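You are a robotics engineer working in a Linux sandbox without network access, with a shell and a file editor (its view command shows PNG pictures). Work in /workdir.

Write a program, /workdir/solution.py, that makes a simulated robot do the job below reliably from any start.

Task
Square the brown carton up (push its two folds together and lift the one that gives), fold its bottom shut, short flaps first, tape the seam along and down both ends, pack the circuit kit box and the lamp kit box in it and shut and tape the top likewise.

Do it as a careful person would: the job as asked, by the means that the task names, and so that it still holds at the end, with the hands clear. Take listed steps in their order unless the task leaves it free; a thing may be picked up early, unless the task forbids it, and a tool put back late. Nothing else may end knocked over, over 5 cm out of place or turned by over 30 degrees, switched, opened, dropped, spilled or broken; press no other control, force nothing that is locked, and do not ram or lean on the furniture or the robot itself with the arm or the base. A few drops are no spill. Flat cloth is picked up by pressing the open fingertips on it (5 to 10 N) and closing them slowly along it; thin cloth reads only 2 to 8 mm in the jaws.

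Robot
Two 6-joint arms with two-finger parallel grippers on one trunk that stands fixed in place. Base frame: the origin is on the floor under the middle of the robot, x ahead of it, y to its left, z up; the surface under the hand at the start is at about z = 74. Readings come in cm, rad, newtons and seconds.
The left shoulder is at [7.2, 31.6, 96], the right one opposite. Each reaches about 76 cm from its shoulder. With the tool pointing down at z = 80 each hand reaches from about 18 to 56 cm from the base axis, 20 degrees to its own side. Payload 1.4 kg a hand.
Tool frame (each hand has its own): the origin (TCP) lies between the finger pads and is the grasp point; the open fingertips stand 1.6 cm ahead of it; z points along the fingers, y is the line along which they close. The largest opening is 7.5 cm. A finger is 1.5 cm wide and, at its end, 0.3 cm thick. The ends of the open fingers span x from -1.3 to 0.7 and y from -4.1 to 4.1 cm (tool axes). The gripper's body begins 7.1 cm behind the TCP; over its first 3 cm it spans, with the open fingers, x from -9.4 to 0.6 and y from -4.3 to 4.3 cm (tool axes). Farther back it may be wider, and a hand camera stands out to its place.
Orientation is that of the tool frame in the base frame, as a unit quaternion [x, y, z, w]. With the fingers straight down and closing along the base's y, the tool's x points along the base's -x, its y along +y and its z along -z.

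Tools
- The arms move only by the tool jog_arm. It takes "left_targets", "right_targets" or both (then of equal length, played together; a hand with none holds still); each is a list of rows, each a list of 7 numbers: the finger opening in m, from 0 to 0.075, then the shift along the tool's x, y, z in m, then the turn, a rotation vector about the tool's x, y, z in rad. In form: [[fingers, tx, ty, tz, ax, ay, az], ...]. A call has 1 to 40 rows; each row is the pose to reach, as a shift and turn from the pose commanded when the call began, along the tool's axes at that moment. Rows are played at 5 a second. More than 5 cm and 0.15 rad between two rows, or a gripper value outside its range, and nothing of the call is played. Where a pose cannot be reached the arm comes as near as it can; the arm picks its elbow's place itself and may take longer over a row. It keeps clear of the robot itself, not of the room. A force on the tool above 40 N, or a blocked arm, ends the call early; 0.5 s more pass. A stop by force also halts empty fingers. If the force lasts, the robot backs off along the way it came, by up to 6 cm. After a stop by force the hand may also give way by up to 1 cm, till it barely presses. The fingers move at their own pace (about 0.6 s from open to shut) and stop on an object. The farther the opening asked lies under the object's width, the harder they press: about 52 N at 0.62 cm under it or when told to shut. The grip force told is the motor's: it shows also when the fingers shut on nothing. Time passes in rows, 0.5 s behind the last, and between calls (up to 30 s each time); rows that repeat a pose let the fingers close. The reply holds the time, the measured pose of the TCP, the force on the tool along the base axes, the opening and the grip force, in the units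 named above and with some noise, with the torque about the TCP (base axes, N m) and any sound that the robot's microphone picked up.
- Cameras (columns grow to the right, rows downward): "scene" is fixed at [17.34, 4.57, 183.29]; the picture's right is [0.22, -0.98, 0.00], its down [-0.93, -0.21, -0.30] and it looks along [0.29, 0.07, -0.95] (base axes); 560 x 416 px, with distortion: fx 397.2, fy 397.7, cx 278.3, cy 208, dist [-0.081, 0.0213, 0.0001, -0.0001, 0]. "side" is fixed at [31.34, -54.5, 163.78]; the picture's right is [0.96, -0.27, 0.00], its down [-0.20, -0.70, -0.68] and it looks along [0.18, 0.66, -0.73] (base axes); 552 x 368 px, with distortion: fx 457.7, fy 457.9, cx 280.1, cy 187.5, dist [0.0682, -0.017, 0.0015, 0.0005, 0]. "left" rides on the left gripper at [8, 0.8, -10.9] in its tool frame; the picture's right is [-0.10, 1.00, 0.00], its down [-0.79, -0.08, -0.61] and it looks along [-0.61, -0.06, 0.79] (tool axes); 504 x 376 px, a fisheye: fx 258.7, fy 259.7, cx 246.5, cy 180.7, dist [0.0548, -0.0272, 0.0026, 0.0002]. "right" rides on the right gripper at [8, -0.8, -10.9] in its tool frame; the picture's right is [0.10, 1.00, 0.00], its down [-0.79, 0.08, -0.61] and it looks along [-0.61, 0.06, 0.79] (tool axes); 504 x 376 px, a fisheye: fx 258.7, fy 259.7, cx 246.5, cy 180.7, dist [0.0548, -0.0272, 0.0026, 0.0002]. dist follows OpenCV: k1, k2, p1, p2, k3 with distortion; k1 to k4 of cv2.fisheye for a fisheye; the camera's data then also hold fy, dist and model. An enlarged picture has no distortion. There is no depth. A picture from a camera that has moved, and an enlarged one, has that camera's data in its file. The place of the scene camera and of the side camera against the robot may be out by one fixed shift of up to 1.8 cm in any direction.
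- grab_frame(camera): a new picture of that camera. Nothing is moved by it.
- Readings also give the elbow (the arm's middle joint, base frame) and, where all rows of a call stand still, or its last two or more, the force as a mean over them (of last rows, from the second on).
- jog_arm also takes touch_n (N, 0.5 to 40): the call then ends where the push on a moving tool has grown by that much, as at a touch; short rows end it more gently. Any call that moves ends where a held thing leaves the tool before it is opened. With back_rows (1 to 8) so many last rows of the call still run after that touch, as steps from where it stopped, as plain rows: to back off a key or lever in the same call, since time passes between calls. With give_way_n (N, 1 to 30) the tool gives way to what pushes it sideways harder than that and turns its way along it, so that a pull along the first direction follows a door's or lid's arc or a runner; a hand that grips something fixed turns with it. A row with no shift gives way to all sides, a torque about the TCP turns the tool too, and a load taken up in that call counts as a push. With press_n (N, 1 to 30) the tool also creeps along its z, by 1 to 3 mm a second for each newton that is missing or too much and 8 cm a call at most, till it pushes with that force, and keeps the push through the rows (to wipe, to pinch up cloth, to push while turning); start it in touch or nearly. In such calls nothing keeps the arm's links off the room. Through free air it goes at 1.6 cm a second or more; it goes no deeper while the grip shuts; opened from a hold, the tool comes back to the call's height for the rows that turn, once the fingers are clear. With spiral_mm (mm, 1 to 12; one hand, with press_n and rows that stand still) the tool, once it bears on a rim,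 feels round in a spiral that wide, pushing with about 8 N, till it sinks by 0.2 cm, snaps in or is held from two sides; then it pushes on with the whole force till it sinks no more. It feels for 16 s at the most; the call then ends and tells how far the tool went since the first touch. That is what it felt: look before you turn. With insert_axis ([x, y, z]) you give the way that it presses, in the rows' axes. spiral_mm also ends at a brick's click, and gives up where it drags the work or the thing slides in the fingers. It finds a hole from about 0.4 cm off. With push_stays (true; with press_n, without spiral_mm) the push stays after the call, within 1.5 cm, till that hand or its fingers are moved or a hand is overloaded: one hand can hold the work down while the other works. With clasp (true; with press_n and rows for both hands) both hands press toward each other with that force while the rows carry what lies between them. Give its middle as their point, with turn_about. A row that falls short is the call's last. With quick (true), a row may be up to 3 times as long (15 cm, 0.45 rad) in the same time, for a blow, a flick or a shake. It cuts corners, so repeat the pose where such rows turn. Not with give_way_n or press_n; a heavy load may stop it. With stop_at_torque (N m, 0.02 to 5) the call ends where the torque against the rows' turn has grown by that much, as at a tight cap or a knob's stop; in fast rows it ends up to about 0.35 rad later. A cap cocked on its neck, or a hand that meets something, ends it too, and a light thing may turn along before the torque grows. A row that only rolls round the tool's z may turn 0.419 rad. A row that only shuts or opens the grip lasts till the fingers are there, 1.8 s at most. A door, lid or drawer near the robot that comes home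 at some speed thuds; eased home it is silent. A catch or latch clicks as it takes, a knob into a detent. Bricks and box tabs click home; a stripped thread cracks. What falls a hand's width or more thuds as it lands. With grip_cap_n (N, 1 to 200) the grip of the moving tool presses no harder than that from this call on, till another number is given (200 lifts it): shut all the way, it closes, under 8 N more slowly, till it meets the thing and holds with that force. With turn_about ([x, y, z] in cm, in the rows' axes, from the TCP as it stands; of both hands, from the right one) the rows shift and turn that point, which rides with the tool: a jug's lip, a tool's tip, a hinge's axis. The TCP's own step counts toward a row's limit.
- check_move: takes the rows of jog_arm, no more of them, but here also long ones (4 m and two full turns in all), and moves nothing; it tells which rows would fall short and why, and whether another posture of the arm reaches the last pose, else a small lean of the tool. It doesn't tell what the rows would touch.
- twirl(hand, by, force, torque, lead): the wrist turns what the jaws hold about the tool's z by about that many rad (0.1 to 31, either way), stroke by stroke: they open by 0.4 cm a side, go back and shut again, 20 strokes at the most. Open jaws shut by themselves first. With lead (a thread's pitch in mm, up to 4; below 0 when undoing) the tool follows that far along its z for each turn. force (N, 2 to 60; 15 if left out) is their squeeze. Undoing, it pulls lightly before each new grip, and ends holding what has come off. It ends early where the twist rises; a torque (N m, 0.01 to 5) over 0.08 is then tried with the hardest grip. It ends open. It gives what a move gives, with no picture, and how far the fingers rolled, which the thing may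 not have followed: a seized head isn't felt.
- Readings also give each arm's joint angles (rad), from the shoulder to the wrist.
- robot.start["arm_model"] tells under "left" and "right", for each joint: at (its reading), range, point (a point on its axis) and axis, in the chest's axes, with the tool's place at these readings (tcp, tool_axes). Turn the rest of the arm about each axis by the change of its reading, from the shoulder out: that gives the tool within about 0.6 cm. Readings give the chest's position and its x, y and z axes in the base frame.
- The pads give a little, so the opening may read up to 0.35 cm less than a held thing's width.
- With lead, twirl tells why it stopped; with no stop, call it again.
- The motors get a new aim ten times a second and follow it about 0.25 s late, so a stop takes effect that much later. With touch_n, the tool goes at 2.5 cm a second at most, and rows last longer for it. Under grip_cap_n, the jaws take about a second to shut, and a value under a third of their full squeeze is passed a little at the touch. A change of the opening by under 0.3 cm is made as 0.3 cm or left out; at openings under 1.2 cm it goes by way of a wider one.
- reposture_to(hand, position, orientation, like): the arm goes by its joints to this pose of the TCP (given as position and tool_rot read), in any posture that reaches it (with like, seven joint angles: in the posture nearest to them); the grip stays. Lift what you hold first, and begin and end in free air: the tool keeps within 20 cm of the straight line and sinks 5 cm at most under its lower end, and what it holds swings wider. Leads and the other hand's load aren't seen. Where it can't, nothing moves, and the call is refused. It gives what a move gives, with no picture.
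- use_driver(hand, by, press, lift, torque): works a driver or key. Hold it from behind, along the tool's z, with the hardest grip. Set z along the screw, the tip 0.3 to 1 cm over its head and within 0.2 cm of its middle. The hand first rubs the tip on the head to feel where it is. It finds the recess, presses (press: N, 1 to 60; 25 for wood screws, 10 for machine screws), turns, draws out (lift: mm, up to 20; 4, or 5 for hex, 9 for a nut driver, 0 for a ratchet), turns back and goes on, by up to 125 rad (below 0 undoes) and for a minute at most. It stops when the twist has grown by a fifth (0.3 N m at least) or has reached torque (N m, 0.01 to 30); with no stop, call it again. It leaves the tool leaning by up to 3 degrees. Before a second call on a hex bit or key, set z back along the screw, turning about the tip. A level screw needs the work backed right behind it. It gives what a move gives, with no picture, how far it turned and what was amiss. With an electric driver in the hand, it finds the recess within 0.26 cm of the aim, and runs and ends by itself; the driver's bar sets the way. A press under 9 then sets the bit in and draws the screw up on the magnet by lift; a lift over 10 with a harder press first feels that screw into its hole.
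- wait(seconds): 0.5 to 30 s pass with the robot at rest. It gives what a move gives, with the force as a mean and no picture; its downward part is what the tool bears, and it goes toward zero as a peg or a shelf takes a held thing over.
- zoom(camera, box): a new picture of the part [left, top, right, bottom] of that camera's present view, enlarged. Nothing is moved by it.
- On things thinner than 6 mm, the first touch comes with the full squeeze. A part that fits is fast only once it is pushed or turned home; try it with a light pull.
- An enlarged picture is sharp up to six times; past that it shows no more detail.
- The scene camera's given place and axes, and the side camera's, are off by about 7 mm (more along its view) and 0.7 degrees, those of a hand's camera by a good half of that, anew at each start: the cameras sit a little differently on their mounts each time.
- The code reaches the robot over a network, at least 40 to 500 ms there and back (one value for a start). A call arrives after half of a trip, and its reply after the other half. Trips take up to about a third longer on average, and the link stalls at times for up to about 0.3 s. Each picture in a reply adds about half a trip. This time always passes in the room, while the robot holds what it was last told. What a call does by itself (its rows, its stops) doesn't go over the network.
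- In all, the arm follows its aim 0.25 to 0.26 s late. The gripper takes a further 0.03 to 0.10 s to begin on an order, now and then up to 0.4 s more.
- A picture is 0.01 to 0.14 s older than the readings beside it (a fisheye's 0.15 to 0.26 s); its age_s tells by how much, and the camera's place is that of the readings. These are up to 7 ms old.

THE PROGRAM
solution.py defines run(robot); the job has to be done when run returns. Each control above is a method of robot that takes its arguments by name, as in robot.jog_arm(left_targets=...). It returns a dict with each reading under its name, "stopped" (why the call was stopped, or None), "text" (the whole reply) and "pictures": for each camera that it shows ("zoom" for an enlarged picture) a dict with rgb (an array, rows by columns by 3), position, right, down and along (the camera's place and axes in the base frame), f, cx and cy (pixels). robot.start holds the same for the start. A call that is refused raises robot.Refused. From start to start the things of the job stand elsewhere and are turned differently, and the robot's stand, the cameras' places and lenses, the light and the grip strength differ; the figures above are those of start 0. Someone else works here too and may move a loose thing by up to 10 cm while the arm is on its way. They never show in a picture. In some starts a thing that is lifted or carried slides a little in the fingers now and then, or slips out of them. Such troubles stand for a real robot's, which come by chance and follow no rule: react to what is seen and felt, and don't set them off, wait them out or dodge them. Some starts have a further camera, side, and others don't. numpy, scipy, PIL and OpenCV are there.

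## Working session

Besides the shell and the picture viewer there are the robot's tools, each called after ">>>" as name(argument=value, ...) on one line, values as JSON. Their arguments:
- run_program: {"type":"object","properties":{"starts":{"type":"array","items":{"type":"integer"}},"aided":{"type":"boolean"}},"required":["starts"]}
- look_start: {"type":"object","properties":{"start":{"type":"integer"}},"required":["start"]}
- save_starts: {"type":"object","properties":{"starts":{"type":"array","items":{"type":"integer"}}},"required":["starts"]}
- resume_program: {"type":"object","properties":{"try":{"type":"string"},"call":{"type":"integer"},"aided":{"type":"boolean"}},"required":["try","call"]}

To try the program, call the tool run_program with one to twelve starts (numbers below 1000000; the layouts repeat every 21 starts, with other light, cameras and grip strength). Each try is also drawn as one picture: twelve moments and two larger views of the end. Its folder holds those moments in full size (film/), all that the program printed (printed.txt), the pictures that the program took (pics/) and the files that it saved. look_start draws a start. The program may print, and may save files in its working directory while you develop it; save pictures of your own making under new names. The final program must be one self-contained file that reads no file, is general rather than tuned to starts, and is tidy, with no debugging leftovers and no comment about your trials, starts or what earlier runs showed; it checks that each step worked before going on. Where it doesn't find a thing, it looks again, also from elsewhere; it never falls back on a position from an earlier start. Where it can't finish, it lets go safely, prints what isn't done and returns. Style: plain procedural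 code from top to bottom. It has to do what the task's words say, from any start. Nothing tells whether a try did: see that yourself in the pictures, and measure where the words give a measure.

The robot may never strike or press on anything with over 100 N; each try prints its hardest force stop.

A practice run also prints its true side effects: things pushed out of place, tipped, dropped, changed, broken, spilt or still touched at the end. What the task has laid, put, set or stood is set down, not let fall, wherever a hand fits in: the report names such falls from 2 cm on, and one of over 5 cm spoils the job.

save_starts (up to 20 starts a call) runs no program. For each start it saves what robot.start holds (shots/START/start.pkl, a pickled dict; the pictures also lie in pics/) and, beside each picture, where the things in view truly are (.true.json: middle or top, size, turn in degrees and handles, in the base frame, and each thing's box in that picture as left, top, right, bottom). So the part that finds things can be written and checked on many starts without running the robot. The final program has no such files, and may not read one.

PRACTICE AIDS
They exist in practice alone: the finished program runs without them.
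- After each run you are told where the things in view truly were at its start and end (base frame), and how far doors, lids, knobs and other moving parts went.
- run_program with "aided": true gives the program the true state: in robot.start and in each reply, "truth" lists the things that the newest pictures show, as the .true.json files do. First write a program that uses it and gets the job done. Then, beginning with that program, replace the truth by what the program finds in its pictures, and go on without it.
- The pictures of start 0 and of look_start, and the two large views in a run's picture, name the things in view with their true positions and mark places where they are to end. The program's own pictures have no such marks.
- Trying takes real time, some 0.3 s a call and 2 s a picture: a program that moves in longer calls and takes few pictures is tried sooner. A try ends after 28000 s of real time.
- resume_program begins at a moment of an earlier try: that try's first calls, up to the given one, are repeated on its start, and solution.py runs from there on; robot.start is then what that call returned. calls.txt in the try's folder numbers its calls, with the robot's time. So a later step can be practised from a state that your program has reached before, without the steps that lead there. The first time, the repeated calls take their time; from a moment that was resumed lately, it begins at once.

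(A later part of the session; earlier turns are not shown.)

```bash
cd /workdir && cat src/sight.py
```

```text
# ---------------------------------------------------------------- seeing

MOUNT = {camera: np.eye(4) for camera in ("left", "right", "scene")}
TINT = {}
GREEN = np.array([-0.21, -0.145])
COLOUR = {"card": (0.22, -0.33), "yellow": (0.1, -0.9), "purple": (0.4, 0.33), "red": (0.8, -0.1), "orange": (0.35, -0.85)}
WIDE = np.array([[400.0, 0, 560], [0, 400, 340], [0, 0, 1]])
GRID = np.mgrid[15:105:0.5, -75:75:0.5].transpose(1, 2, 0)
PARK = (24, 48, 99, 0, 85, 0)
VIEWS = [(30, 28, 103, -35, 20, -100), (45, 12, 95, -100, 20, -100), (45, 18, 90, -95, 58, 0), (55, 30, 90, 20, 40, -70),
         (27, 17, 90, 15, 60, 25), (48, 15, 95, -5, 20, 100), (45, 12, 90, -40, 20, 100), (25, 20, 90, -10, 80, 90)]
LOOKOUTS = [(33, 42, 103, 10, 72, 0), (36, 28, 103, -20, 72, 0), (33, 18, 103, -45, 72, 0)]


def block(low, high):
    """The six faces of a cuboid."""
    cube = [np.roll([s, a, b], k) for k in range(3) for s in (-1, 1) for a, b in ((-1, -1), (-1, 1), (1, 1), (1, -1))]
    return (np.add(low, high) + np.reshape(cube, (6, 4, 3)) * np.subtract(high, low)) / 2


def drum(x, y, radius, low, high):
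    """The faces of an upright cylinder."""
    half = radius * np.tan(np.pi / 16)
    return np.vstack([at(frame([x, y, 0], rot("z", a)), block([-radius, -half, low], [radius, half, high])) for a in np.arange(0, 180, 22.5)])


KIT = block([-7.95, -2.35, 0], [7.95, 2.35, 6.45])
SHAPES = {
    "carton": {"card": np.vstack([block([-18.4, -12.7, 0], [3.5, 12.7, 0.35]), block([3.5, -12.45, 0.3], [18.4, 12.45, 0.7]),
                                       block([-18.4, -12.45, 0.35], [-3.5, 12.45, 0.8]), block([-3.5, -12.7, 0.9], [18.4, 12.7, 1.25])])},
    "circuit kit box": {"purple": KIT},
    "lamp kit box": {"yellow": KIT},
    "tape gun": {"orange": drum(-10.7, 6.2, 5.3, 0.6, 5.4), "red": block([-29.5, 2.6, 1.4], [-16.8, 4.6, 4.5])},
}
PLACE = {}


def placed(x, y, yaw, z=0.0):
    return frame([x, y, TABLE + z], rot("z", yaw))


def place_of(T):
    return np.array([T[0, 3], T[1, 3], np.degrees(np.arctan2(T[1, 0], T[0, 0]))])


def moved(shape, place):
    return [(colour, at(placed(*place), faces)) for colour, faces in shape.items()]


def mirrored(hand, x, y, z, heading, down, roll):
    """A pose that is written for the left hand, for either hand."""
    side = 1 if hand == "left" else -1
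    return frame([x, side * y, z], tool(side * heading, down, side * roll))


def lens(shot):
    return np.array([[shot["f"], 0, shot["cx"]], [0, shot.get("fy", shot["f"]), shot["cy"]], [0, 0, 1]])


def given_pose(shot):
    return frame(shot["position"], Rotation.from_matrix(np.column_stack([shot["right"], shot["down"], shot["along"]])).as_matrix())


def eye(picture):
    """Where the camera of a picture truly stood."""
    camera = picture["camera"]
    carrier = true_pose(camera, picture["q"]) if camera in HANDS else np.eye(4)
    return carrier @ picture["seat"] @ MOUNT[camera]


def project(picture, points):
    p = at(inv(picture["eye"]), points) @ picture["lens"].T
    return np.clip(p[..., :2] / np.maximum(p[..., 2:], 1e-3), -1e4, 1e4)


def look(camera="scene", centre=None, reach=25.0):
    """A new picture without distortion: of a hand's camera, of the whole scene, or of the scene round a point."""
    if camera in HANDS:
        shot = call("grab_frame", camera=camera)["pictures"][camera]
        rgb = cv2.fisheye.undistortImage(shot["rgb"], lens(shot), np.array(shot["dist"], float), Knew=WIDE, new_size=(1120, 700))
        picture = {"rgb": rgb, "lens": WIDE, "seat": inv(ARM[camera]["read"]) @ given_pose(shot), "q": ARM[camera]["q"]}
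    else:
        whole = STATE["scene"]
        box = size = np.array([0, 0, *whole["size"]])
        if centre is not None:
            middle = project({"eye": given_pose(whole), "lens": lens(whole)}, centre)
            half = whole["f"] * reach / np.linalg.norm(np.subtract(centre, whole["position"]))
            middle = np.clip(middle, half / 2, size[2:] - half / 2)
            box = np.clip(np.r_[middle - half, middle + half], 0, np.tile(size[2:], 2))
        shot = call("zoom", camera=camera, box=[int(b) for b in box])["pictures"]["zoom"]
        picture = {"rgb": shot["rgb"], "lens": lens(shot), "seat": given_pose(shot)}
    picture["camera"] = camera
    picture["eye"] = eye(picture)
    return picture


def chroma(picture):
    """The logarithms of red over green and of blue over green."""
    logs = np.log(cv2.GaussianBlur(picture["rgb"].astype(np.float32), (0, 0), 1.0) + 4)
    return logs[..., ::2] - logs[..., 1:2]


def learn_tints(pictures):
    """Each camera's colour cast, from how it shows the green table."""
    for camera in {p["camera"] for p in pictures}:
        colours = np.vstack([chroma(p)[::4, ::4][p["rgb"][::4, ::4, 1] > 45] for p in pictures if p["camera"] == camera])
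        TINT[camera] = np.median(colours[colours[:, 0] < np.percentile(colours[:, 0], 8) + 0.06], axis=0) - GREEN


def likeness(picture, colour):
    """+1 where a picture shows a colour, -1 where it shows the table, 0 elsewhere."""
    if colour not in picture:
        axis = np.array(COLOUR[colour]) - GREEN
        x = chroma(picture) - np.float32(TINT[picture["camera"]] + GREEN)
        along, beside = x @ np.float32(axis / (axis @ axis)), x @ np.float32(unit([axis[1], -axis[0]]))
        near = (np.abs(beside) < 0.11 + 0.12 * np.clip(along, 0, 2) * np.linalg.norm(axis)) & (along < 2) & (picture["rgb"].max(2) > 12)
        picture[colour] = np.rint(127 * np.clip(2 * along - 1, -1, 1) * near).astype(np.int8)
    return picture[colour] * np.float32(1 / 127)


def sample(picture, colour, points):
    """The likeness to a colour that a picture shows at a two-dimensional array of points."""
    return cv2.remap(likeness(picture, colour), project(picture, points).astype(np.float32), None, cv2.INTER_LINEAR)


def top_view(picture, colour, height):
    return sample(picture, colour, np.dstack([GRID, np.full(GRID.shape[:2], TABLE + height)]))


def search(pictures, shape, yaws):
    """The place on the table where the footprint of a shape suits the pictures best."""
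    views = {colour: sum(top_view(p, colour, 0.7 * faces[..., 2].max()) for p in pictures) for colour, faces in shape.items()}
    best = (-np.inf,)
    for yaw in yaws:
        score = 0
        for colour, faces in moved(shape, (0, 0, yaw)):
            inside = np.zeros((129, 129), np.float32)
            for quad in faces:
                cv2.fillConvexPoly(inside, np.rint(2 * quad[:, 1::-1] + 64).astype(np.int32), 1)
            ring = cv2.dilate(inside, np.ones((9, 9))) - inside
            score = score + cv2.filter2D(views[colour], -1, inside / inside.sum() - 0.5 * ring / ring.sum(), borderType=cv2.BORDER_CONSTANT)
        best = max(best, (score.max(), *GRID.reshape(-1, 2)[score.argmax()], yaw))
    return np.array(best[1:])


def dots(faces):
    """Points along the sides of faces."""
    s = np.linspace(0.05, 0.95, 10)[:, None, None, None]
    return (faces * (1 - s) + np.roll(faces, -1, axis=1) * s).reshape(-1, 3)


def outline(picture, colour, faces, reach):
    """The dots of some faces that are seen on their outline, the outward normals there, how far out the outline is seen
    (in pixels) and how many dots nothing else hides."""
    corners, points = project(picture, faces), project(picture, dots(faces))
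    size = np.array(picture["rgb"].shape[1::-1])
    ahead = (at(inv(picture["eye"]), faces)[..., 2] > 3).all(1)
    mask = np.zeros(size[::-1], np.float32)
    for quad in corners[ahead]:
        cv2.fillConvexPoly(mask, (16 * quad).astype(np.int32), 1, shift=4)
    side = np.roll(corners, -1, axis=1) - corners
    normal = side[..., ::-1] * [1, -1] / (np.linalg.norm(side, axis=2, keepdims=True) + 1e-9)
    normal *= np.sign((normal * (corners - corners.mean(1, keepdims=True))).sum(2, keepdims=True)) * ahead[:, None, None]
    normal = np.tile(normal.reshape(-1, 2), (10, 1))

    def profile(image, index, steps):
        xy = (points[index, None] + normal[index, None] * steps[:, None]).astype(np.float32)
        return cv2.remap(image, xy, None, cv2.INTER_LINEAR) if len(index) else xy[..., 0]

    index = np.flatnonzero(((points > 2) & (points < size - 3)).all(1) & normal.any(1))
    index = index[profile(mask, index, np.array([1.5, 5.0])).max(1) < 0.3]
    index = index[np.unique((points[index] // 7) @ [1, 1000], return_index=True)[1]]
    sums = np.pad(profile(likeness(picture, colour), index, np.arange(-reach - 5, reach + 5) + 0.5).cumsum(1), ((0, 0), (1, 0)))
    inner, outer = sums[:, 5:-5] - sums[:, :-10], sums[:, 10:] - sums[:, 5:-5]
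    best = (inner - outer - 0.02 * np.abs(np.arange(-reach, reach + 1))).argmax(1)
    plain = (np.abs(sums[:, reach + 4] - sums[:, reach]) > 2.2) & (np.abs(sums[:, reach + 10] - sums[:, reach + 6]) > 2.2)
    inner, outer = inner[np.arange(len(best)), best], outer[np.arange(len(best)), best]
    seen = (inner > 1.8) & (outer < -1.8)
    return index[seen], normal[index[seen]], (best - reach + (inner + outer) / 2)[seen], np.sum(seen | plain)


def fit(pictures, model, guess, spread, reaches=(40, 25, 15, 8, 5)):
    """Fit the numbers of a model, which gives colours and faces, to the outlines in some pictures.

    Gives the numbers, their uncertainties and the share of the outlines that is seen where the model has it.
    """
    values, spread = np.array(guess, float), np.array(spread, float)

    def across(values, found):
        points = [dots(faces) for _, faces in model(values)]
        return np.concatenate([(project(p, P[f[0]]) * f[1]).sum(1) for (p, P), f in zip(itertools.product(pictures, points), found)])

    for reach in reaches:
        found = [outline(p, *part, reach) for p, part in itertools.product(pictures, model(values))]
        off, now = np.concatenate([f[2] for f in found]), across(values, found)
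        J = 100 * np.array([across(values + d, found) - now for d in np.diag(spread / 100)]).T
        change = np.zeros(len(values))
        for _ in range(5):
            weighted = J.T * 0.15 / ((reach / 5) ** 2 + (off - J @ change) ** 2)
            doubt = np.linalg.inv(weighted @ J + np.eye(len(values)))
            change = doubt @ (weighted @ off - (values - guess) / spread)
        values += change * spread
    model(values)
    return values, np.sqrt(np.diag(doubt)) * spread, np.sum(np.abs(off - J @ change) < 2.5) / max(1, sum(f[3] for f in found))


def locate(pictures, shape, guess, loose=1.0):
    """The place of a shape near a guess, or None if the pictures do not bear it out."""
    place, doubt, share = fit(pictures, lambda v: moved(shape, v), guess, [5, 5, 15])
    if os.environ.get("V") or share < .65: print("  locate", list(shape), f1(doubt, 2), round(share, 2)) #D
    return place if share > 0.5 and (doubt / loose < [0.25, 0.25, 1.3]).all() else None


def survey(picture):
    """Map how far each place on the table is from its edge, or from anything on it but the things of the job."""
    free = (top_view(picture, "card", 0) < -0.3).astype(np.uint8)
    taken, lens_at = np.zeros_like(free), picture["eye"][:3, 3]
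    for name, place in PLACE.items():
        points = np.vstack([faces for _, faces in moved(SHAPES[name], place)]).reshape(-1, 3) - lens_at
        shadow = lens_at + points * (TABLE - lens_at[2]) / points[:, 2:]
        cv2.fillConvexPoly(taken, cv2.convexHull(np.rint(2 * (shadow[:, :2] - GRID[0, 0])[:, ::-1]).astype(np.int32)), 1)
    _, labels, sizes, _ = cv2.connectedComponentsWithStats(cv2.erode(free, np.ones((5, 5))))
    wide = ((labels > 0) & (sizes[labels, cv2.CC_STAT_AREA] > 400)).astype(np.uint8)
    table = cv2.fillConvexPoly(np.zeros_like(free), cv2.convexHull(cv2.findNonZero(wide)), 1)
    free = cv2.medianBlur(free | cv2.dilate(taken, np.ones((5, 5))) & cv2.dilate(table, np.ones((5, 5))), 5)
    STATE["room"] = (cv2.distanceTransform(free, cv2.DIST_L2, 5) - cv2.distanceTransform(1 - free, cv2.DIST_L2, 5)) / 2


def rim(T, x, y):
    """Points all over a level rectangle with these half sizes."""
    return at(T, np.mgrid[-x:x:9j, -y:y:5j, 0:1].reshape(3, -1).T)


def room(points):
    """How far the outermost of some points is inside the free part of the table."""
    index = np.clip(np.rint(2 * (points[:, :2] - GRID[0, 0])).astype(int), 0, np.array(GRID.shape[:2]) - 1)
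    return STATE["room"][index[:, 0], index[:, 1]].min()


def set_errors(errors, pictures):
    """Put errors into the model: per arm those of its joints, stand and camera, then the scene camera's and the table's height."""
    for hand, e in zip(HANDS, errors[:36].reshape(2, 3, 6)):
        ARM[hand].update(zero=e[0].copy(), stand=frame(BASE[hand] + errors[42] * UP) @ twist(e[1]) @ frame(-BASE[hand]))
        MOUNT[hand] = twist(e[2])
    MOUNT["scene"] = twist(errors[36:42])
    for picture in pictures:
        picture["eye"] = eye(picture)


def adjust(pictures, names):
    """Fit the errors of the arms and cameras, and the places of some things, to the pictures."""
    def model(values):
        set_errors(values[:43], pictures)
        return [part for name, place in zip(names, values[43:].reshape(-1, 3)) for part in moved(SHAPES[name], place)]

    arm = [0.045] * 6 + [0.5, 0.5, 0.3, 0.007, 0.007, 0.002] + [0.3] * 3 + [0.008] * 3
    spread = arm * 2 + [1.3] * 3 + [0.014] * 3 + [0.7] + [4, 4, 8] * len(names)
    values, _, share = fit(pictures, model, np.r_[np.zeros(43), np.ravel([PLACE[name] for name in names])], spread, (80, 50, 30, 20, 12, 8, 5, 4))
    PLACE.update(zip(names, values[43:].reshape(-1, 3)))
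    return share


# ---------------------------------------------------------------- getting about

def bounds(name, place=None):
    """The pose and half sizes of the box round a thing."""
    points = np.vstack(list(SHAPES[name].values())).reshape(-1, 3)
    low, high = points.min(0), points.max(0)
    return placed(*(PLACE[name] if place is None else place)) @ frame((low + high) / 2), (high - low) / 2


def look_at(name, place=None):
    box, half = bounds(name, place)
    return look("scene", box[:3, 3], np.linalg.norm(half) + 7)


def boxes_of(name):
    if name != "tape gun":
        return [bounds(name)]
    parts = (([-10.7, 6.2], [4.9, 4.9, 2.9]), ([-22, 3.6], [7.5, 1.2, 1.8]), ([-4, 1.5], [5.5, 3, 2.9]))
    return [(placed(*PLACE[name]) @ frame([*middle, 2.9]), np.array(half)) for middle, half in parts]


def obstacles(*but):
    return [box for name in PLACE if name not in but for box in boxes_of(name)]


def distance(points, boxes):
    """How far the nearest of some points is from the nearest of some boxes."""
    return min([np.inf] + [gap_to(np.c_[points, np.zeros(len(points))], *box).min() for box in boxes])


def raised(hand, T, by):
    """A pose lifted by that much, or as near to it as the arm gets."""
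    if not by:
        return T
    inward = unit((BASE[hand] - T[:3, 3]) * [1, 1, 0])
    for back in np.arange(0, 15, 0.5):
        q = reading_for(hand, frame(by * UP + back * inward) @ T)[0]
        if q[2] > LOW[2] + 0.1 + 0.01 * by:
            break
    return true_pose(hand, np.clip(q, LOW + 0.1, HIGH - 0.1))


def free_way(hand, B, opening):
    """Waypoints from where a hand is to a pose, over whatever stands in the way."""
    A, routes = ARM[hand]["aim"], []
    for up, down in sorted(itertools.product((0, 4, 9, 15), repeat=2), key=sum):
        route = [raised(hand, A, up)] + swing(hand, raised(hand, A, up), raised(hand, B, down), 8)
        routes.append((min(clear(hand, T, max(opening, ARM[hand]["grip"]), obstacles()) for T in route), route))
        if routes[-1][0] > 2.5:
            break
    route = max(routes, key=lambda r: r[0])[1]
    return [route[0]] + [(T, opening) for T in route[1:] + [B]]


def travel(**goals):
    """Bring hands to (pose, opening) through free air; if they are held up on the way, go on from higher up."""
    for _ in range(3):
        move(**{hand: free_way(hand, *goal) for hand, goal in goals.items()}, step=4.2, turn=0.125, hold=1, fresh=True)
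        behind = [hand for hand, (B, _) in goals.items() if apart(ARM[hand]["aim"], B)[0] > 4]
        if not behind:
            return
        move(**{hand: raised(hand, ARM[hand]["aim"], 6) for hand in behind}, step=1)
    raise Stuck("a hand's way is blocked")


def park(*hands):
    travel(**{hand: (mirrored(hand, *PARK), 0) for hand in hands})
    for hand in hands:
        if ARM[hand].get("lost") or np.linalg.norm(miss(hand)) > 2.5:
            resync(hand)


def find(name, hands=HANDS):
    """Look for a thing: where it was, then all over the table, then with the given hands out of the way and through their cameras."""
    shape, yaws = SHAPES[name], np.arange(-180, 180 if name == "tape gun" else 0, 6)
    last = PLACE.get(name)
    for stage in range(4 if hands else 2):
        if stage == 0 and last is not None:
            place = locate([look_at(name)], shape, last)
        else:
            pictures = []
            if stage == 3:
                for view in LOOKOUTS:
                    travel(**{hand: (mirrored(hand, *view), 0) for hand in hands})
                    pictures += [look(hand) for hand in hands]
            if stage >= 2:
                park(*hands)
            guess = search(pictures + [look()], shape, yaws)
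            place = locate(pictures + [look_at(name, guess)], shape, guess)
        if place is not None:
            if name != "tape gun":
                place[2] += 180 * np.round(((-90 if last is None else last[2]) - place[2]) / 180)
            PLACE[name] = place
            return placed(*place)
    raise Stuck(f"the {name} is not to be seen")


def take_stock(hands=HANDS):
    """Find again each loose thing whose colour shows beside its place; tell whether one has been moved."""
    if DRY: return False #D
    picture, before = look(), dict(PLACE)
    for name in sorted(PLACE.keys() - {"carton"}):
        colour, faces = next(iter(SHAPES[name].items()))
        points = np.dstack([GRID, np.full(GRID.shape[:2], TABLE + faces[..., 2].max())])
        shown = cv2.erode((sample(picture, colour, points) > 0.3).astype(np.uint8), np.ones((2, 2)))
        own = at(inv(placed(*PLACE[name])), points[shown > 0])
        beside = np.maximum(faces.min((0, 1)) - own, own - faces.max((0, 1)))[:, :2].max(1)
        if np.sum((beside > 3) & (beside < 13)) > 20:
            print(f"[{S['n']}] strayed", name, np.sum((beside > 3) & (beside < 13))) #D
            with contextlib.suppress(Stuck):
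                find(name, hands)
    return any((np.abs(PLACE[name] - place) > [1.5, 1.5, 8]).any() for name, place in before.items())


def calibrate():
    """Find the things, and the errors of the arms and cameras, by looking at the things from many sides."""
    names = ["carton", "circuit kit box", "lamp kit box"]
    park(*HANDS)
    for _ in range(3):
        pictures = [look()]
        learn_tints(pictures)
        for name in names:
            pictures.append(look("scene", find(name)[:3, 3], 26 if name == "carton" else 16))
        for views in zip(VIEWS, VIEWS[::-1]):
            move(**{hand: swing(hand, ARM[hand]["aim"], mirrored(hand, *view), 6) for hand, view in zip(HANDS, views)}, step=4.5, turn=0.14, hold=2)
            pictures += [look(hand) for hand in HANDS]
        park(*HANDS)
        before = [PLACE[name] for name in names]
        if max(np.abs(at(find(name), [8, 0, 0]) - at(placed(*place), [8, 0, 0])).max() for name, place in zip(names, before)) > 0.6:
            continue
        learn_tints(pictures)
        share = adjust(pictures, names)
        for hand, arm in ARM.items():
            arm.update(pose=true_pose(hand, arm["q"]), aim=true_pose(hand, joints(hand, arm["sent"])[0]))
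        if share > 0.5:
            gun = locate(pictures, SHAPES["tape gun"], search(pictures, SHAPES["tape gun"], range(-180, 180, 6)))
            PLACE["tape gun"] = gun if gun is not None else place_of(find("tape gun"))
            survey(pictures[0])
            return
    raise Stuck("the cameras do not agree on where the things are")


def begin(robot):
    whole = robot.start["pictures"]["scene"]
    STATE.update(robot=robot, packed=[], scene={**whole, "rgb": None, "size": whole["rgb"].shape[1::-1]})
    note(robot.start)
    for hand in HANDS:
        adopt(hand, ARM[hand]["read"])
        ARM[hand]["grip"] = ARM[hand]["gap"]
```

```bash
cd /workdir && cat src/kits.py src/square.py src/steps.py
```

```text
# ---------------------------------------------------------------- kit boxes

KITS = ("circuit kit box", "lamp kit box")


def expect(condition, trouble):
    if not condition:
        raise Stuck(trouble)


def confirm(name, hand):
    """Look at a thing from a hand that hovers over it; tell whether it is still where it was."""
    pictures = (look_at(name), look(hand))
    for loose in (1, 5):
        seen = [locate([picture], SHAPES[name], PLACE[name], loose) for picture in pictures]
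        print("  confirm", name, *(None if place is None else f1(place - PLACE[name], 2) for place in seen)) #D
        seen = [place for place in seen if place is not None]
        if seen:
            if (np.abs(seen - PLACE[name]) > [2, 2, 10]).any():
                break
            PLACE[name] = seen[-1] if loose == 1 else PLACE[name]
            return True
    return False


def take(hand, name, grasp, opening, width, squeeze):
    """Close a hand on a thing that lies on the table; tell whether it is held."""
    STATE.update(busy=name, width=width) #D
    travel(**{hand: (raised(hand, placed(*PLACE[name]) @ grasp, 7), opening)})
    if not confirm(name, hand):
        return False
    T = placed(*PLACE[name]) @ grasp
    move(**{hand: raised(hand, T, 5.5)}, step=1, hold=1, learn=[hand])
    stopped = move(**{hand: T}, step=0.8, hold=1, touch_n=22)
    if not stopped:
        settle(hand, rounds=1, within=0.3)
        move(**{hand: (T, 0)}, hold=6, grip_cap_n=squeeze)
        show("gripped", [hand]) #D
        if abs(ARM[hand]["gap"] - width) < 0.6:
            ARM[hand]["held"] = {"name": name, "grasp": grasp, "opening": opening}
            return True
        move(**{hand: (T, opening)}, hold=3)
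    move(**{hand: raised(hand, T, 7)}, step=1.5, fresh=True, grip_cap_n=200)
    return False


def let_go(hand, opening, rise=7):
    T = ARM[hand]["aim"]
    ARM[hand].update(load=(0.0, np.zeros(3)), held=None)
    move(**{hand: T})
    move(**{hand: (T, opening)}, hold=3)
    move(**{hand: raised(hand, T, rise)}, step=1.5, fresh=True, grip_cap_n=200)
    STATE.update(busy=None, width=0) #D


def put_back(hand, place=None):
    """Set down what a hand holds at a place, or else where it was taken from."""
    held = ARM[hand]["held"]
    place = PLACE[held["name"]] if place is None else place
    P = placed(*place) @ held["grasp"]
    for _ in range(3):
        move(**{hand: swing(hand, ARM[hand]["aim"], raised(hand, P, 14)) + [frame(2.5 * UP) @ P]}, hold=1, fresh=True)
        settle(hand, rounds=2)
        move(**{hand: frame(-0.2 * UP) @ P}, step=0.5, hold=1)
        if apart(ARM[hand]["pose"], P)[0] < 2:
            break
        resync(hand)
    let_go(hand, held["opening"], 12)
    PLACE[held["name"]] = place


def after_drop(hand):
    """Take a hand that has lost its load up and away, without closing it on anything."""
    print("DROPPED", S["n"], f1(ARM[hand]["pose"][:3, 3])) #D
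    move(**{hand: (raised(hand, ARM[hand]["aim"], 8), 6)}, step=1.5, fresh=True, grip_cap_n=200)
    STATE.update(busy=None, width=0) #D
    park(hand)


def kit_grasp(flip, pitch, along):
    return frame([0, 0, 0], rot("z", flip)) @ frame([along, 0, 3.9 + max(0, 38 - pitch) / 8], tool(0, pitch))


def askew(grasp, skew):
    """A grasp turned about the upright; the closing jaws turn the box into line with them."""
    return frame(grasp[:3, 3], rot("z", skew) @ grasp[:3, :3])


def take_kit(hand, name, grasp):
    """Grip a kit box, gently enough not to crush it; tell whether it is held."""
    if take(hand, name, grasp, 7.3, 4.7, 30):
        ARM[hand]["load"] = (2.0, inv(grasp)[:3, 3])
    return bool(ARM[hand].get("held"))


def kit_rim(T):
    return rim(T @ frame(3 * UP), 8, 2.4)


def in_work_area(place):
    """How deep a kit box at a place lies in the part of the table where the standing carton is moved about."""
    return max(0, -distance(kit_rim(placed(*place)), [(placed(42, -4, 0), np.array([19, 25, 50]))]))


def kit_way(name, place, hand, grasp):
    """A kit box's straight way to a place, and the least height at which it and the hand pass over everything."""
    way = [blend(placed(*PLACE[name]), placed(*place), s) for s in np.linspace(0, 1, 9)]
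    others = obstacles(name)
    for height in (2.5, 8.5, 20):
        over = [frame(height * UP) @ T for T in way]
        if min(distance(rim(T, 8, 2.4), others) for T in over) > 1.2 and min(clear(hand, T @ grasp, 5, others) for T in over[1:-1]) > 1:
            break
    return way, height


def relay(name, hand, unfit):
    """The best grasp, skew and new place by which one hand can set a kit box down elsewhere, and how good they are."""
    A, others = placed(*PLACE[name]), obstacles(name)
    grasps = [((90 - pitch) / 15 + abs(along) / 2 + abs(skew) / 8, (kit_grasp(flip, pitch, along), skew))
              for flip in (0, 180) for pitch in (85, 70, 55, 45, 35, 28)
              for along, skew in ((0, 0), (-3, 0), (-5.5, 0), (-7, 0), (-6.5, -20), (-6.5, 20))]
    (grasp, skew), easy = choose(grasps, lambda g, least: ease(hand, [frame(z * UP) @ A @ askew(*g) for z in (0, 3)], 7.5, others, least))
    if easy < 0:
        return -np.inf, hand, grasp, skew, None

    def score(place, least):
        B, least = placed(*place), max(least, -150)
        fits = min(5 * room(kit_rim(B)), 4 * distance(kit_rim(B), others) - 4)
        if fits > max(least, 0):
            fits = min(fits, ease(hand, [B @ grasp], 7.5, others, max(least, 0)))
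        if fits <= max(least, 0):
            return -np.inf
        fits -= unfit(name, place)
        return fits - (kit_way(name, place, hand, grasp)[1] / 5) ** 2 if fits > least else fits

    turned = place_of(A @ frame([0, 0, 0], grasp[:3, :3] @ TOOL0.T))[2]
    options = []
    for x, y in itertools.product(range(30, 72, 3), range(-60, 62, 3)):
        outward = np.degrees(np.arctan2(y - BASE[hand][1], x - BASE[hand][0]))
        for turn in ((outward + off - turned + 180) % 360 - 180 for off in (0, -25, 25, -50, 50)):
            options.append((np.hypot(*(A[:2, 3] - [x, y])) / 8 + abs(turn) / 90, np.array([x, y, PLACE[name][2] + turn])))
    place, fits = choose(options, score)
    return fits + min(easy, 6), hand, grasp, skew, place


def shift_kit(name, unfit, least=-np.inf):
    """Carry a kit box low over the table, to the place that unfit(name, place) finds least fault with; tell whether there
    was a way that is good enough to try."""
    find(name)
    fits, hand, grasp, skew, place = max((relay(name, hand, unfit) for hand in HANDS), key=lambda plan: plan[0])
    if fits <= least:
        print("no shift", name, round(max(fits, -999))) #D
        return False
    print("shift", name, hand, f1(PLACE[name]), "->", f1(place), "margin", round(fits), "h", kit_way(name, place, hand, grasp)[1], "p", round(np.degrees(np.arcsin(-grasp[2, 2]))), "skew", skew) #D
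    if take_kit(hand, name, askew(grasp, skew)):
        ARM[hand]["held"]["grasp"] = grasp
        PLACE[name] = place_of(placed(*PLACE[name]) @ askew(grasp, skew) @ inv(grasp))
        way, height = kit_way(name, place, hand, grasp)
        try:
            move(**{hand: [raised(hand, T @ grasp, height) for T in way] + [raised(hand, way[-1] @ grasp, 1.2)]}, step=2, hold=1, fresh=True)
            show("carried", [hand]) #D
            move(**{hand: raised(hand, way[-1] @ grasp, -0.1)}, step=0.5, hold=1, learn=[hand])
            let_go(hand, 7.3)
            PLACE[name] = place
        except Dropped:
            after_drop(hand)
    park(hand)
    find(name)
    return True


# ---------------------------------------------------------------- squaring up

OUTER_PAD = np.array([0.6, -3.75, 1.6])
SIGN = {"left": -1, "right": 1}


def on_sheet(C, hand, spot, height, press=0.0):
    """Shut fingertips on a spot of the flat carton, the hand on its side so that they do not slip."""
    point = at(C, [*spot[:2], height])
    heading = np.degrees(np.arctan2(*(point - BASE[hand])[1::-1]))
    return tip(point, tool(heading + spot[2], 48, 90 * SIGN[hand])), 0, -press * UP


def backstop(C, x, height, push=0.0, press=0.0):
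    """The left fingertips by the left fold."""
    return C @ tip([x, -2, height], tool(35, 48, -90), (-0.9, 0, 1.6)), 0, C[:3, :3] @ [push, 0, -press]


def cage(C, x, height, tilt, push=0.0, press=0.0):
    """The open right hand with one pad by the right fold and the other fingertip over the back wall."""
    return C @ tip([x, -2, height], rot("y", tilt) @ tool(90, 65), OUTER_PAD), 7.5, C[:3, :3] @ [-push, 0, -press], OUTER_PAD


def opened(C, angle, push=0.0, press=0.0):
    a = np.radians(angle)
    return cage(C, 3.2 + 15 * np.cos(a) + 0.3 * np.sin(a), 15 * np.sin(a) - 0.8, 15, push, press)


def backstop_poses(C):
    return [backstop(C, x, h)[0] for x, h in ((-18, 0.4), (-21, 1.5), (-26, 9))]


def in_the_way(box, place):
    """By how much a box is too near the flat carton's way to a place, or the left hand and the leaning wall there."""
    now, C = placed(*PLACE["carton"]), placed(*place)
    free = min(clear("left", T, 0, [box]) for T in backstop_poses(C))
    if sum(apart(now, C)) > 0.01:
        free = min([free] + [distance(rim(blend(now, C, s) @ frame(3 * UP), 18.4, 12.7), [box]) for s in (0.25, 0.5, 0.75, 1)])
    return max(0, 1.5 - min(free, distance(rim(C @ frame([-21, 0, 3]), 4, 12.7), [box])))


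def squaring_place():
    """Where the flat carton is best squared up: where it lies, unless a place nearby is much better."""
    now = PLACE["carton"]
    near = [name for name in KITS if min(np.linalg.norm(PLACE[name][:2] - BASE[hand][:2]) for hand in HANDS) < 69]
    fixed = obstacles("carton", *near)

    def score(place, least):
        C = placed(*place)
        fits = min(5 * room(rim(C @ frame([0, 3.5, 0]), 18.4, 9.2)) + 5, 5 * room(at(C, [[-19.5, -2, 0]])) - 7,
                   5 * distance(rim(C @ frame([-3, 0, 3]), 21.4, 12.7), fixed) + 3)
        if fits > least:
            fits = min(fits, ease("left", backstop_poses(C), 0, fixed, least))
        if fits > least:
            fits = min(fits, ease("right", [cage(C, 20, 1, 10)[0], opened(C, 90)[0], opened(C, 135)[0]], 7.5, fixed, least))
        for out in (0, 6):
            if fits > least:
                fits = min(fits, out + ease("right", [frame(-out * C[:3, 1]) @ C @ LYING @ FIRST_PINCH], 4, fixed, least - out))
        return fits - 1.5 * sum(in_the_way(bounds(name), place) > 0.5 for name in near if fits > least)

    options = [(3 + np.hypot(x - now[0], y - now[1]) / 8 + abs(yaw - now[2]) / 30, (x, y, yaw))
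               for x in range(42, 59, 2) for y in range(-26, 12, 2) for yaw in range(-135, -65, 7)]
    place, fits = choose([(0, tuple(now))] + options, score)
    print("square at", f1(now), "->", f1(place), "margin", round(fits)) #D
    return np.array(place, float)


def make_room(place):
    """Set aside the kit boxes that are in the way of the carton and of the left hand."""
    for _ in range(6):
        names = [name for name in KITS if in_the_way(bounds(name), place) > 0.7]
        if not names:
            return
        name = max(names, key=lambda name: np.linalg.norm(PLACE[name][:2] - place[:2]))
        if not shift_kit(name, lambda name, spot: 8 * in_the_way(bounds(name, spot), place) + in_work_area(spot)):
            break
    raise Stuck("the kit boxes could not be set aside")


def drag(place):
    """Slide the flat carton to a place under the fingertips, unless something has been moved meanwhile; tell whether it was done."""
    A, B, others = placed(*PLACE["carton"]), placed(*place), obstacles("carton")
    way, easy = [blend(A, B, s) for s in (0, 0.5, 1)], {}
    for hand in HANDS:
        for spot in itertools.product((-14, -8, 0, 8, 14), (-9, -3, 3, 9), (0, -20, 20)):
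            easy[hand, spot] = ease(hand, [on_sheet(T, hand, spot, 0.8)[0] for T in way], 0, others, 0)

    def score(spots, least):
        worst = min(easy[key] for key in zip(HANDS, spots))
        for T in way:
            if worst > least:
                worst = min(worst, 5 * hand_gap(*(on_sheet(T, *key, 0.8)[0] for key in zip(HANDS, spots))) - 18)
        return worst

    pairs = itertools.product(*([spot for h, spot in easy if h == hand] for hand in HANDS))
    spots, worst = choose([(60 / np.hypot(a[0] - b[0], a[1] - b[1]) + abs(a[2] + 1j * b[2]) / 20 + np.hypot(a[0] + b[0], a[1] + b[1]) / 20, (a, b))
                           for a, b in pairs if b[0] - a[0] > 7], score)
    print("drag", spots, "margin", round(worst)) #D

    def both(T, *how):
        return {hand: on_sheet(T, hand, spot, *how) for hand, spot in zip(HANDS, spots)}

    travel(**{hand: point[:2] for hand, point in both(A, 5).items()})
    if not unmoved():
        return False
    move(**both(A, 1.5), step=1, hold=1)
    move(**both(A, 0.8, 10), step=0.5, hold=2, learn=HANDS)
    for s in np.linspace(0, 1, 3 + int(np.dot(apart(A, B), [1, 15]) / 5))[1:]:
        move(**both(blend(A, B, s), 0.8, 10), step=1, hold=1, learn=HANDS)
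    settle(*HANDS, rounds=2)
    move(**both(B, 6), step=1, fresh=True)
    PLACE["carton"] = place
    park(*HANDS)
    return True


def open_up(C, height):
    """Feel for the table, push the right fold at a height above it toward the left one, which the left fingertips stop,
    and lift it; tell whether the folds came nearer to each other."""
    def ends():
        return at(inv(C) @ ARM["left"]["pose"], [-0.9, 0, 1.6]), at(inv(C) @ ARM["right"]["pose"], OUTER_PAD)

    def span():
        return np.linalg.norm(np.subtract(*ends()))

    def tell(tag): print(S["n"], tag, 'L', f1(ends()[0],2), 'R', f1(ends()[1],2), 'd', round(span(),2), 'F', f1(ARM['left']['force']@C[:3,:3],0), f1(ARM['right']['force']@C[:3,:3],0)) #D
    move(left=backstop(C, -18.8, 0.7), right=cage(C, 20.3, 1.2, 13), step=1, hold=1)
    move(left=backstop(C, -18.4, 0.35), right=cage(C, 20.3, 0, 13, 0, 7), step=0.4, hold=2, learn=HANDS)
    tell("table") #D
    height += np.clip(ends()[1][2], -0.3, 0.45)
    move(right=cage(C, 19.5, height, 10), step=0.5, hold=1)
    settle(*HANDS, within=0.08)
    tell("near") #D
    move(left=backstop(C, -18.4, 0.1, 0, 8), right=cage(C, 18.4, height, 10, 3), step=0.3, hold=2)
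    tell("touch") #D
    low, push = ends()[0][2], 7
    while push < 27 and (span() > 33 or DRY) and max(np.linalg.norm(arm["force"]) for arm in ARM.values()) < 32:
        push, fold = push + 5, max(17.7, ends()[1][0] - 0.5)
        move(left=backstop(C, -18.4, low, push - 7, 8), right=cage(C, fold, height, 10, push), step=0.4, hold=2)
    tell("squeeze"); snap() #D
    flat, fold = span(), ends()[1][0]
    for inward, up, press in ((0.4, 3.5, 2), (2, 8, 4)):
        if span() > 32 or DRY:
            move(left=backstop(C, -18.4, low, push - 7, 8), right=cage(C, fold - inward, up, 10, push, press), step=0.4, hold=2)
            tell("lift"); snap() #D
    if 32 < span() < flat - 0.7 or DRY:
        return True
    if span() > 32:
        move(left=backstop(C, -18.4, low, 12, 8), right=cage(C, fold, 1.5, 10, 17), step=0.5, hold=1)
    move(left=[backstop(C, -19, 2.5), backstop(C, -21, 6)], right=[cage(C, 20, 3, 10), cage(C, 20.5, 7, 10)], step=1, fresh=True)
    return False


def lean_over(C, start, seconds):
    """Press the walls on beyond upright and keep them there a while, so that they spring back to square."""
    def tell(tag): print(S["n"], tag, 'L', f1(at(inv(C)@ARM['left']['pose'],[-.9,0,1.6]),2), 'R', f1(at(inv(C)@ARM['right']['pose'],OUTER_PAD),2), 'F', f1(ARM['left']['force']@C[:3,:3],0), f1(ARM['right']['force']@C[:3,:3],0)) #D
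    for angle, push in ((45, 13), (62, 8), (78, 5)):
        if angle > start + 8:
            move(left=backstop(C, -18.4, 0.35, push), right=[opened(C, a, push, 3) for a in (angle - 8, angle)], step=0.8, hold=1)
            tell(angle); snap() #D
    move(left=backstop(C, -18.4, 0.35, 4), right=opened(C, 88, 4, 23), step=0.6, hold=1)
    tell(88); snap() #D
    away = backstop(C, -26, 9)[0]
    move(left=[backstop(C, -21, 1.5), away] + swing("left", away, aside("left", raised("left", away, 9), 25), 3), fresh=True)
    tell("left"); snap() #D
    for angle, rows in ((112, 2), (135, int(5 * seconds))):
        move(right=[opened(C, a, 4, 14 if a > 105 else 20) for a in (angle - 11, angle)], step=0.8, hold=rows)
        tell(angle); snap() #D
    move(right=[frame(0.04 * (135 - a) * UP) @ opened(C, a)[0] for a in (125, 110, 95, 85)], step=0.6, fresh=True)
    move(right=shifted("right", 5 * UP + 3 * C[:3, 0]))
    snap("end") #D


def take_hold(C, angle):
    """Bring both hands to the half-opened carton."""
    travel(left=backstop(C, -21, 3)[:2], right=(frame(4 * UP + 2 * C[:3, 0]) @ opened(C, angle)[0], 7.5))
    move(left=backstop(C, -19.5, 0.7), right=frame(UP + C[:3, 0]) @ opened(C, angle)[0], step=1, hold=1, learn=HANDS)
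    move(left=backstop(C, -18.6, 0.35), right=opened(C, angle), step=0.5, hold=1, learn=HANDS)


def tube(angle):
    """The opened carton lying on its front wall, with its end walls at an angle to it."""
    lean = 15.2 * np.array([np.cos(np.radians(angle)), 0, np.sin(np.radians(angle))])
    corners = np.array([[-11.1, 0, 0.1], [11.1, 0, 0.1], [11.1, 0, 0.1] + lean, [-11.1, 0, 0.1] + lean])
    depth = np.array([0, 12.6, 0])
    return {"card": np.array([[p - depth, q - depth, q + depth, p + depth] for p, q in zip(corners, np.roll(corners, 1, axis=0))])}


def wall_angle():
    """Look at the carton that lies on its front wall, and tell how far it is open; 0 if it lies flat."""
    if DRY: S["opens"] = S.get("opens", 0) + 1; PLACE["carton"], SHAPES["carton"] = PLACE["carton"], tube(88); return [60, 88][S["opens"] > 1 or not os.environ.get("TWICE")] #D
    for slid in (0, -6, -12, -18, 6):
        C = placed(*PLACE["carton"], 7) @ frame([slid, 0, 0])
        picture = look("scene", C[:3, 3], 30)
        fits = [fit([picture], lambda v: moved(tube(v[3]), v[:3]), [*place_of(C), angle], [3, 3, 10, 15]) for angle in (90, 65, 40, 20)]
        values, doubt, share = max(fits, key=lambda f: f[2] * (f[1][:2].max() < 1.2))
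        print("tube", f1(values), f1(doubt, 2), round(share, 2)) #D
        if share > 0.6 and values[3] > 12:
            PLACE["carton"], SHAPES["carton"] = values[:3], tube(values[3])
            return values[3]
    return 0


LYING = frame([-7.45, 0, 7.65])
FLAP_PINCH = frame([4, -9.5, 7.65], tool(135, 0, -90))
FIRST_PINCH = frame([4, -9.5, 7.65], rot("x", -20) @ tool(135, 0, -90))
UPENDED = frame(12.55 * UP, rot("x", -90))


def stand_up():
    """Take the lying carton by its uppermost bottom flap and stand it bottom up."""
    take_stock()
    STATE["top"] = 17.8
    place, _ = folding_place(lambda place, least: ease("right", [placed(*place) @ UPENDED @ FLAP_PINCH @ frame([0, 0, back]) for back in (0, -5)], 3, [], least))
    C = placed(*PLACE["carton"], 7.65)
    P = C @ FIRST_PINCH
    back = frame(0.8 * UP - 6 * C[:3, 1]) @ P
    travel(right=(back, 4))
    move(right=P, step=1.5, hold=1, learn=HANDS)
    show("at flap", "r") #D
    move(right=[(frame(2 * UP) @ P, 1.5), (frame(6 * UP) @ P, 0)], step=0.8, hold=2)
    show("pinch", "r"); snap() #D
    expect(0.12 < ARM["right"]["gap"] < 0.8 or DRY, "the flap was not caught")
    A, B = ARM["right"]["aim"] @ inv(FLAP_PINCH), placed(*place) @ UPENDED
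    move(right=[frame((4 * np.sin(np.pi * s) ** 0.5 + 1.5 * s) * UP) @ blend(A, B, s) @ FLAP_PINCH for s in np.linspace(0.05, 0.999, 12)], hold=1, fresh=True)
    settle("right", rounds=2)
    show("turned", "r"); snap() #D
    move(right=B @ FLAP_PINCH, step=0.5, hold=1)
    move(right=(B @ FLAP_PINCH, 3), hold=2)
    move(right=B @ FLAP_PINCH @ frame([0, 0, -9]))
    PLACE["carton"] = np.array(place, float)
    set_carton(17.8, 0, 0, 0)


# ---------------------------------------------------------------- the job

def unmoved():
    """Look whether the carton and the things round it are still where they were."""
    before, aims = PLACE["carton"], [arm["aim"] for arm in ARM.values()]
    strayed = take_stock()
    find("carton")
    parked = any(arm["aim"] is not aim for arm, aim in zip(ARM.values(), aims))
    return not strayed and not parked and (np.abs(PLACE["carton"] - before) < [1, 1, 4]).all()


def square_up():
    flat, angle, heights = SHAPES["carton"], 0, itertools.cycle((1.05, 1.25, 0.85))
    for _ in range(12):
        if angle:
            C = placed(*PLACE["carton"], 7.65) @ inv(LYING)
            take_hold(C, angle)
        else:
            park(*HANDS)
            SHAPES["carton"] = flat
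            take_stock()
            find("carton")
            place = squaring_place()
            make_room(place)
            if not unmoved() or np.abs(place - PLACE["carton"]).max() > 1 and not drag(place):
                continue
            C = find("carton")
            travel(left=backstop(C, -20, 3)[:2], right=cage(C, 20, 4, 10)[:2])
            if not unmoved():
                continue
            C = placed(*PLACE["carton"]) @ frame([-0.7, 0, 0])
            if not open_up(C, next(heights)):
                continue
        lean_over(C, angle, 4)
        PLACE["carton"], SHAPES["carton"] = place_of(C @ LYING), tube(90)
        park(*HANDS)
        angle = wall_angle()
        if angle > 85:
            return
        if not angle:
            PLACE["carton"] = place_of(C)
    raise Stuck("the carton did not open")


def fold_shut(farthest):
    take_stock()
    see_flaps(0, (0, 0))
    fold_short(farthest)
    pinch_corner(deck())
    expect(0.12 < ARM["right"]["gap"] < 0.8 or DRY, "the short flaps did not fold")
    take_stock(())
    swing_round(taping_place()[0] + [0.4, 0.4, -1.5])
    see_flaps(70, (27, 0))
    for _ in range(3):
        if fold_first():
            fold_second()
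            if min(see_flaps(70, (46, 46))) > 25:
                return
        else:
            press_far_flap(farthest)
            see_flaps(70, (27, 0))
    raise Stuck("the long flaps did not fold")


def tape_shut():
    on_far_wall = False
    for _ in range(4):
        take_stock()
        line_up()
        try:
            take_gun()
            hold_shut()
            on_far_wall |= tape()
            put_back("right", STATE["home"])
        except Dropped:
            after_drop("right")
            move(left=raised("left", ARM["left"]["aim"], max(0, TABLE + STATE["top"] + 9 - ARM["left"]["aim"][2, 3])), step=1.5, fresh=True)
        if well_taped() and on_far_wall:
            return
    raise Stuck("the tape does not run all along the seam and down both ends")


def fill():
    take_stock()
    turn_over()
    see_flaps(0, (0, 0))
    park("left")
    take_stock()
    pack()
    slide(folding_place()[0])


def stand_clear():
    """Set down whatever is held, let go of the carton and take the hands away."""
    for hand in ("right", "left", "right"):
        arm = ARM[hand]
        with contextlib.suppress(Stuck, STATE["robot"].Refused):
            if arm.get("held"):
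                move(**{hand: raised(hand, arm["aim"], 10)}, step=1, fresh=True)
                put_back(hand)
            elif arm["grip"] < 2:
                move(**{hand: (arm["aim"], 2)}, hold=2)
            park(hand)


def run(robot):
    steps = [("find the things", calibrate), ("square the carton up", square_up), ("stand it bottom up", stand_up),
             ("fold the bottom shut", lambda: fold_shut(135)), ("tape the bottom", tape_shut), ("pack the kit boxes", fill),
             ("fold the top shut", lambda: fold_shut(118)), ("tape the top", tape_shut)]
    begin(robot)
    steps = steps[S.get("step", 0):] #D
    try:
        while steps:
            S["step"] = 8 - len(steps); print(f"==== [{S['n']}] {steps[0][0]}") #D
            steps[0][1]()
            steps.pop(0)
    except (Stuck, robot.Refused) as trouble:
        print(f"Stopped: {trouble}. Not done: {', '.join(name for name, _ in steps)}.")
        builtins.print(f"Stopped: {trouble}. Not done: {', '.join(name for name, _ in steps)}.") #D
        stand_clear()
```

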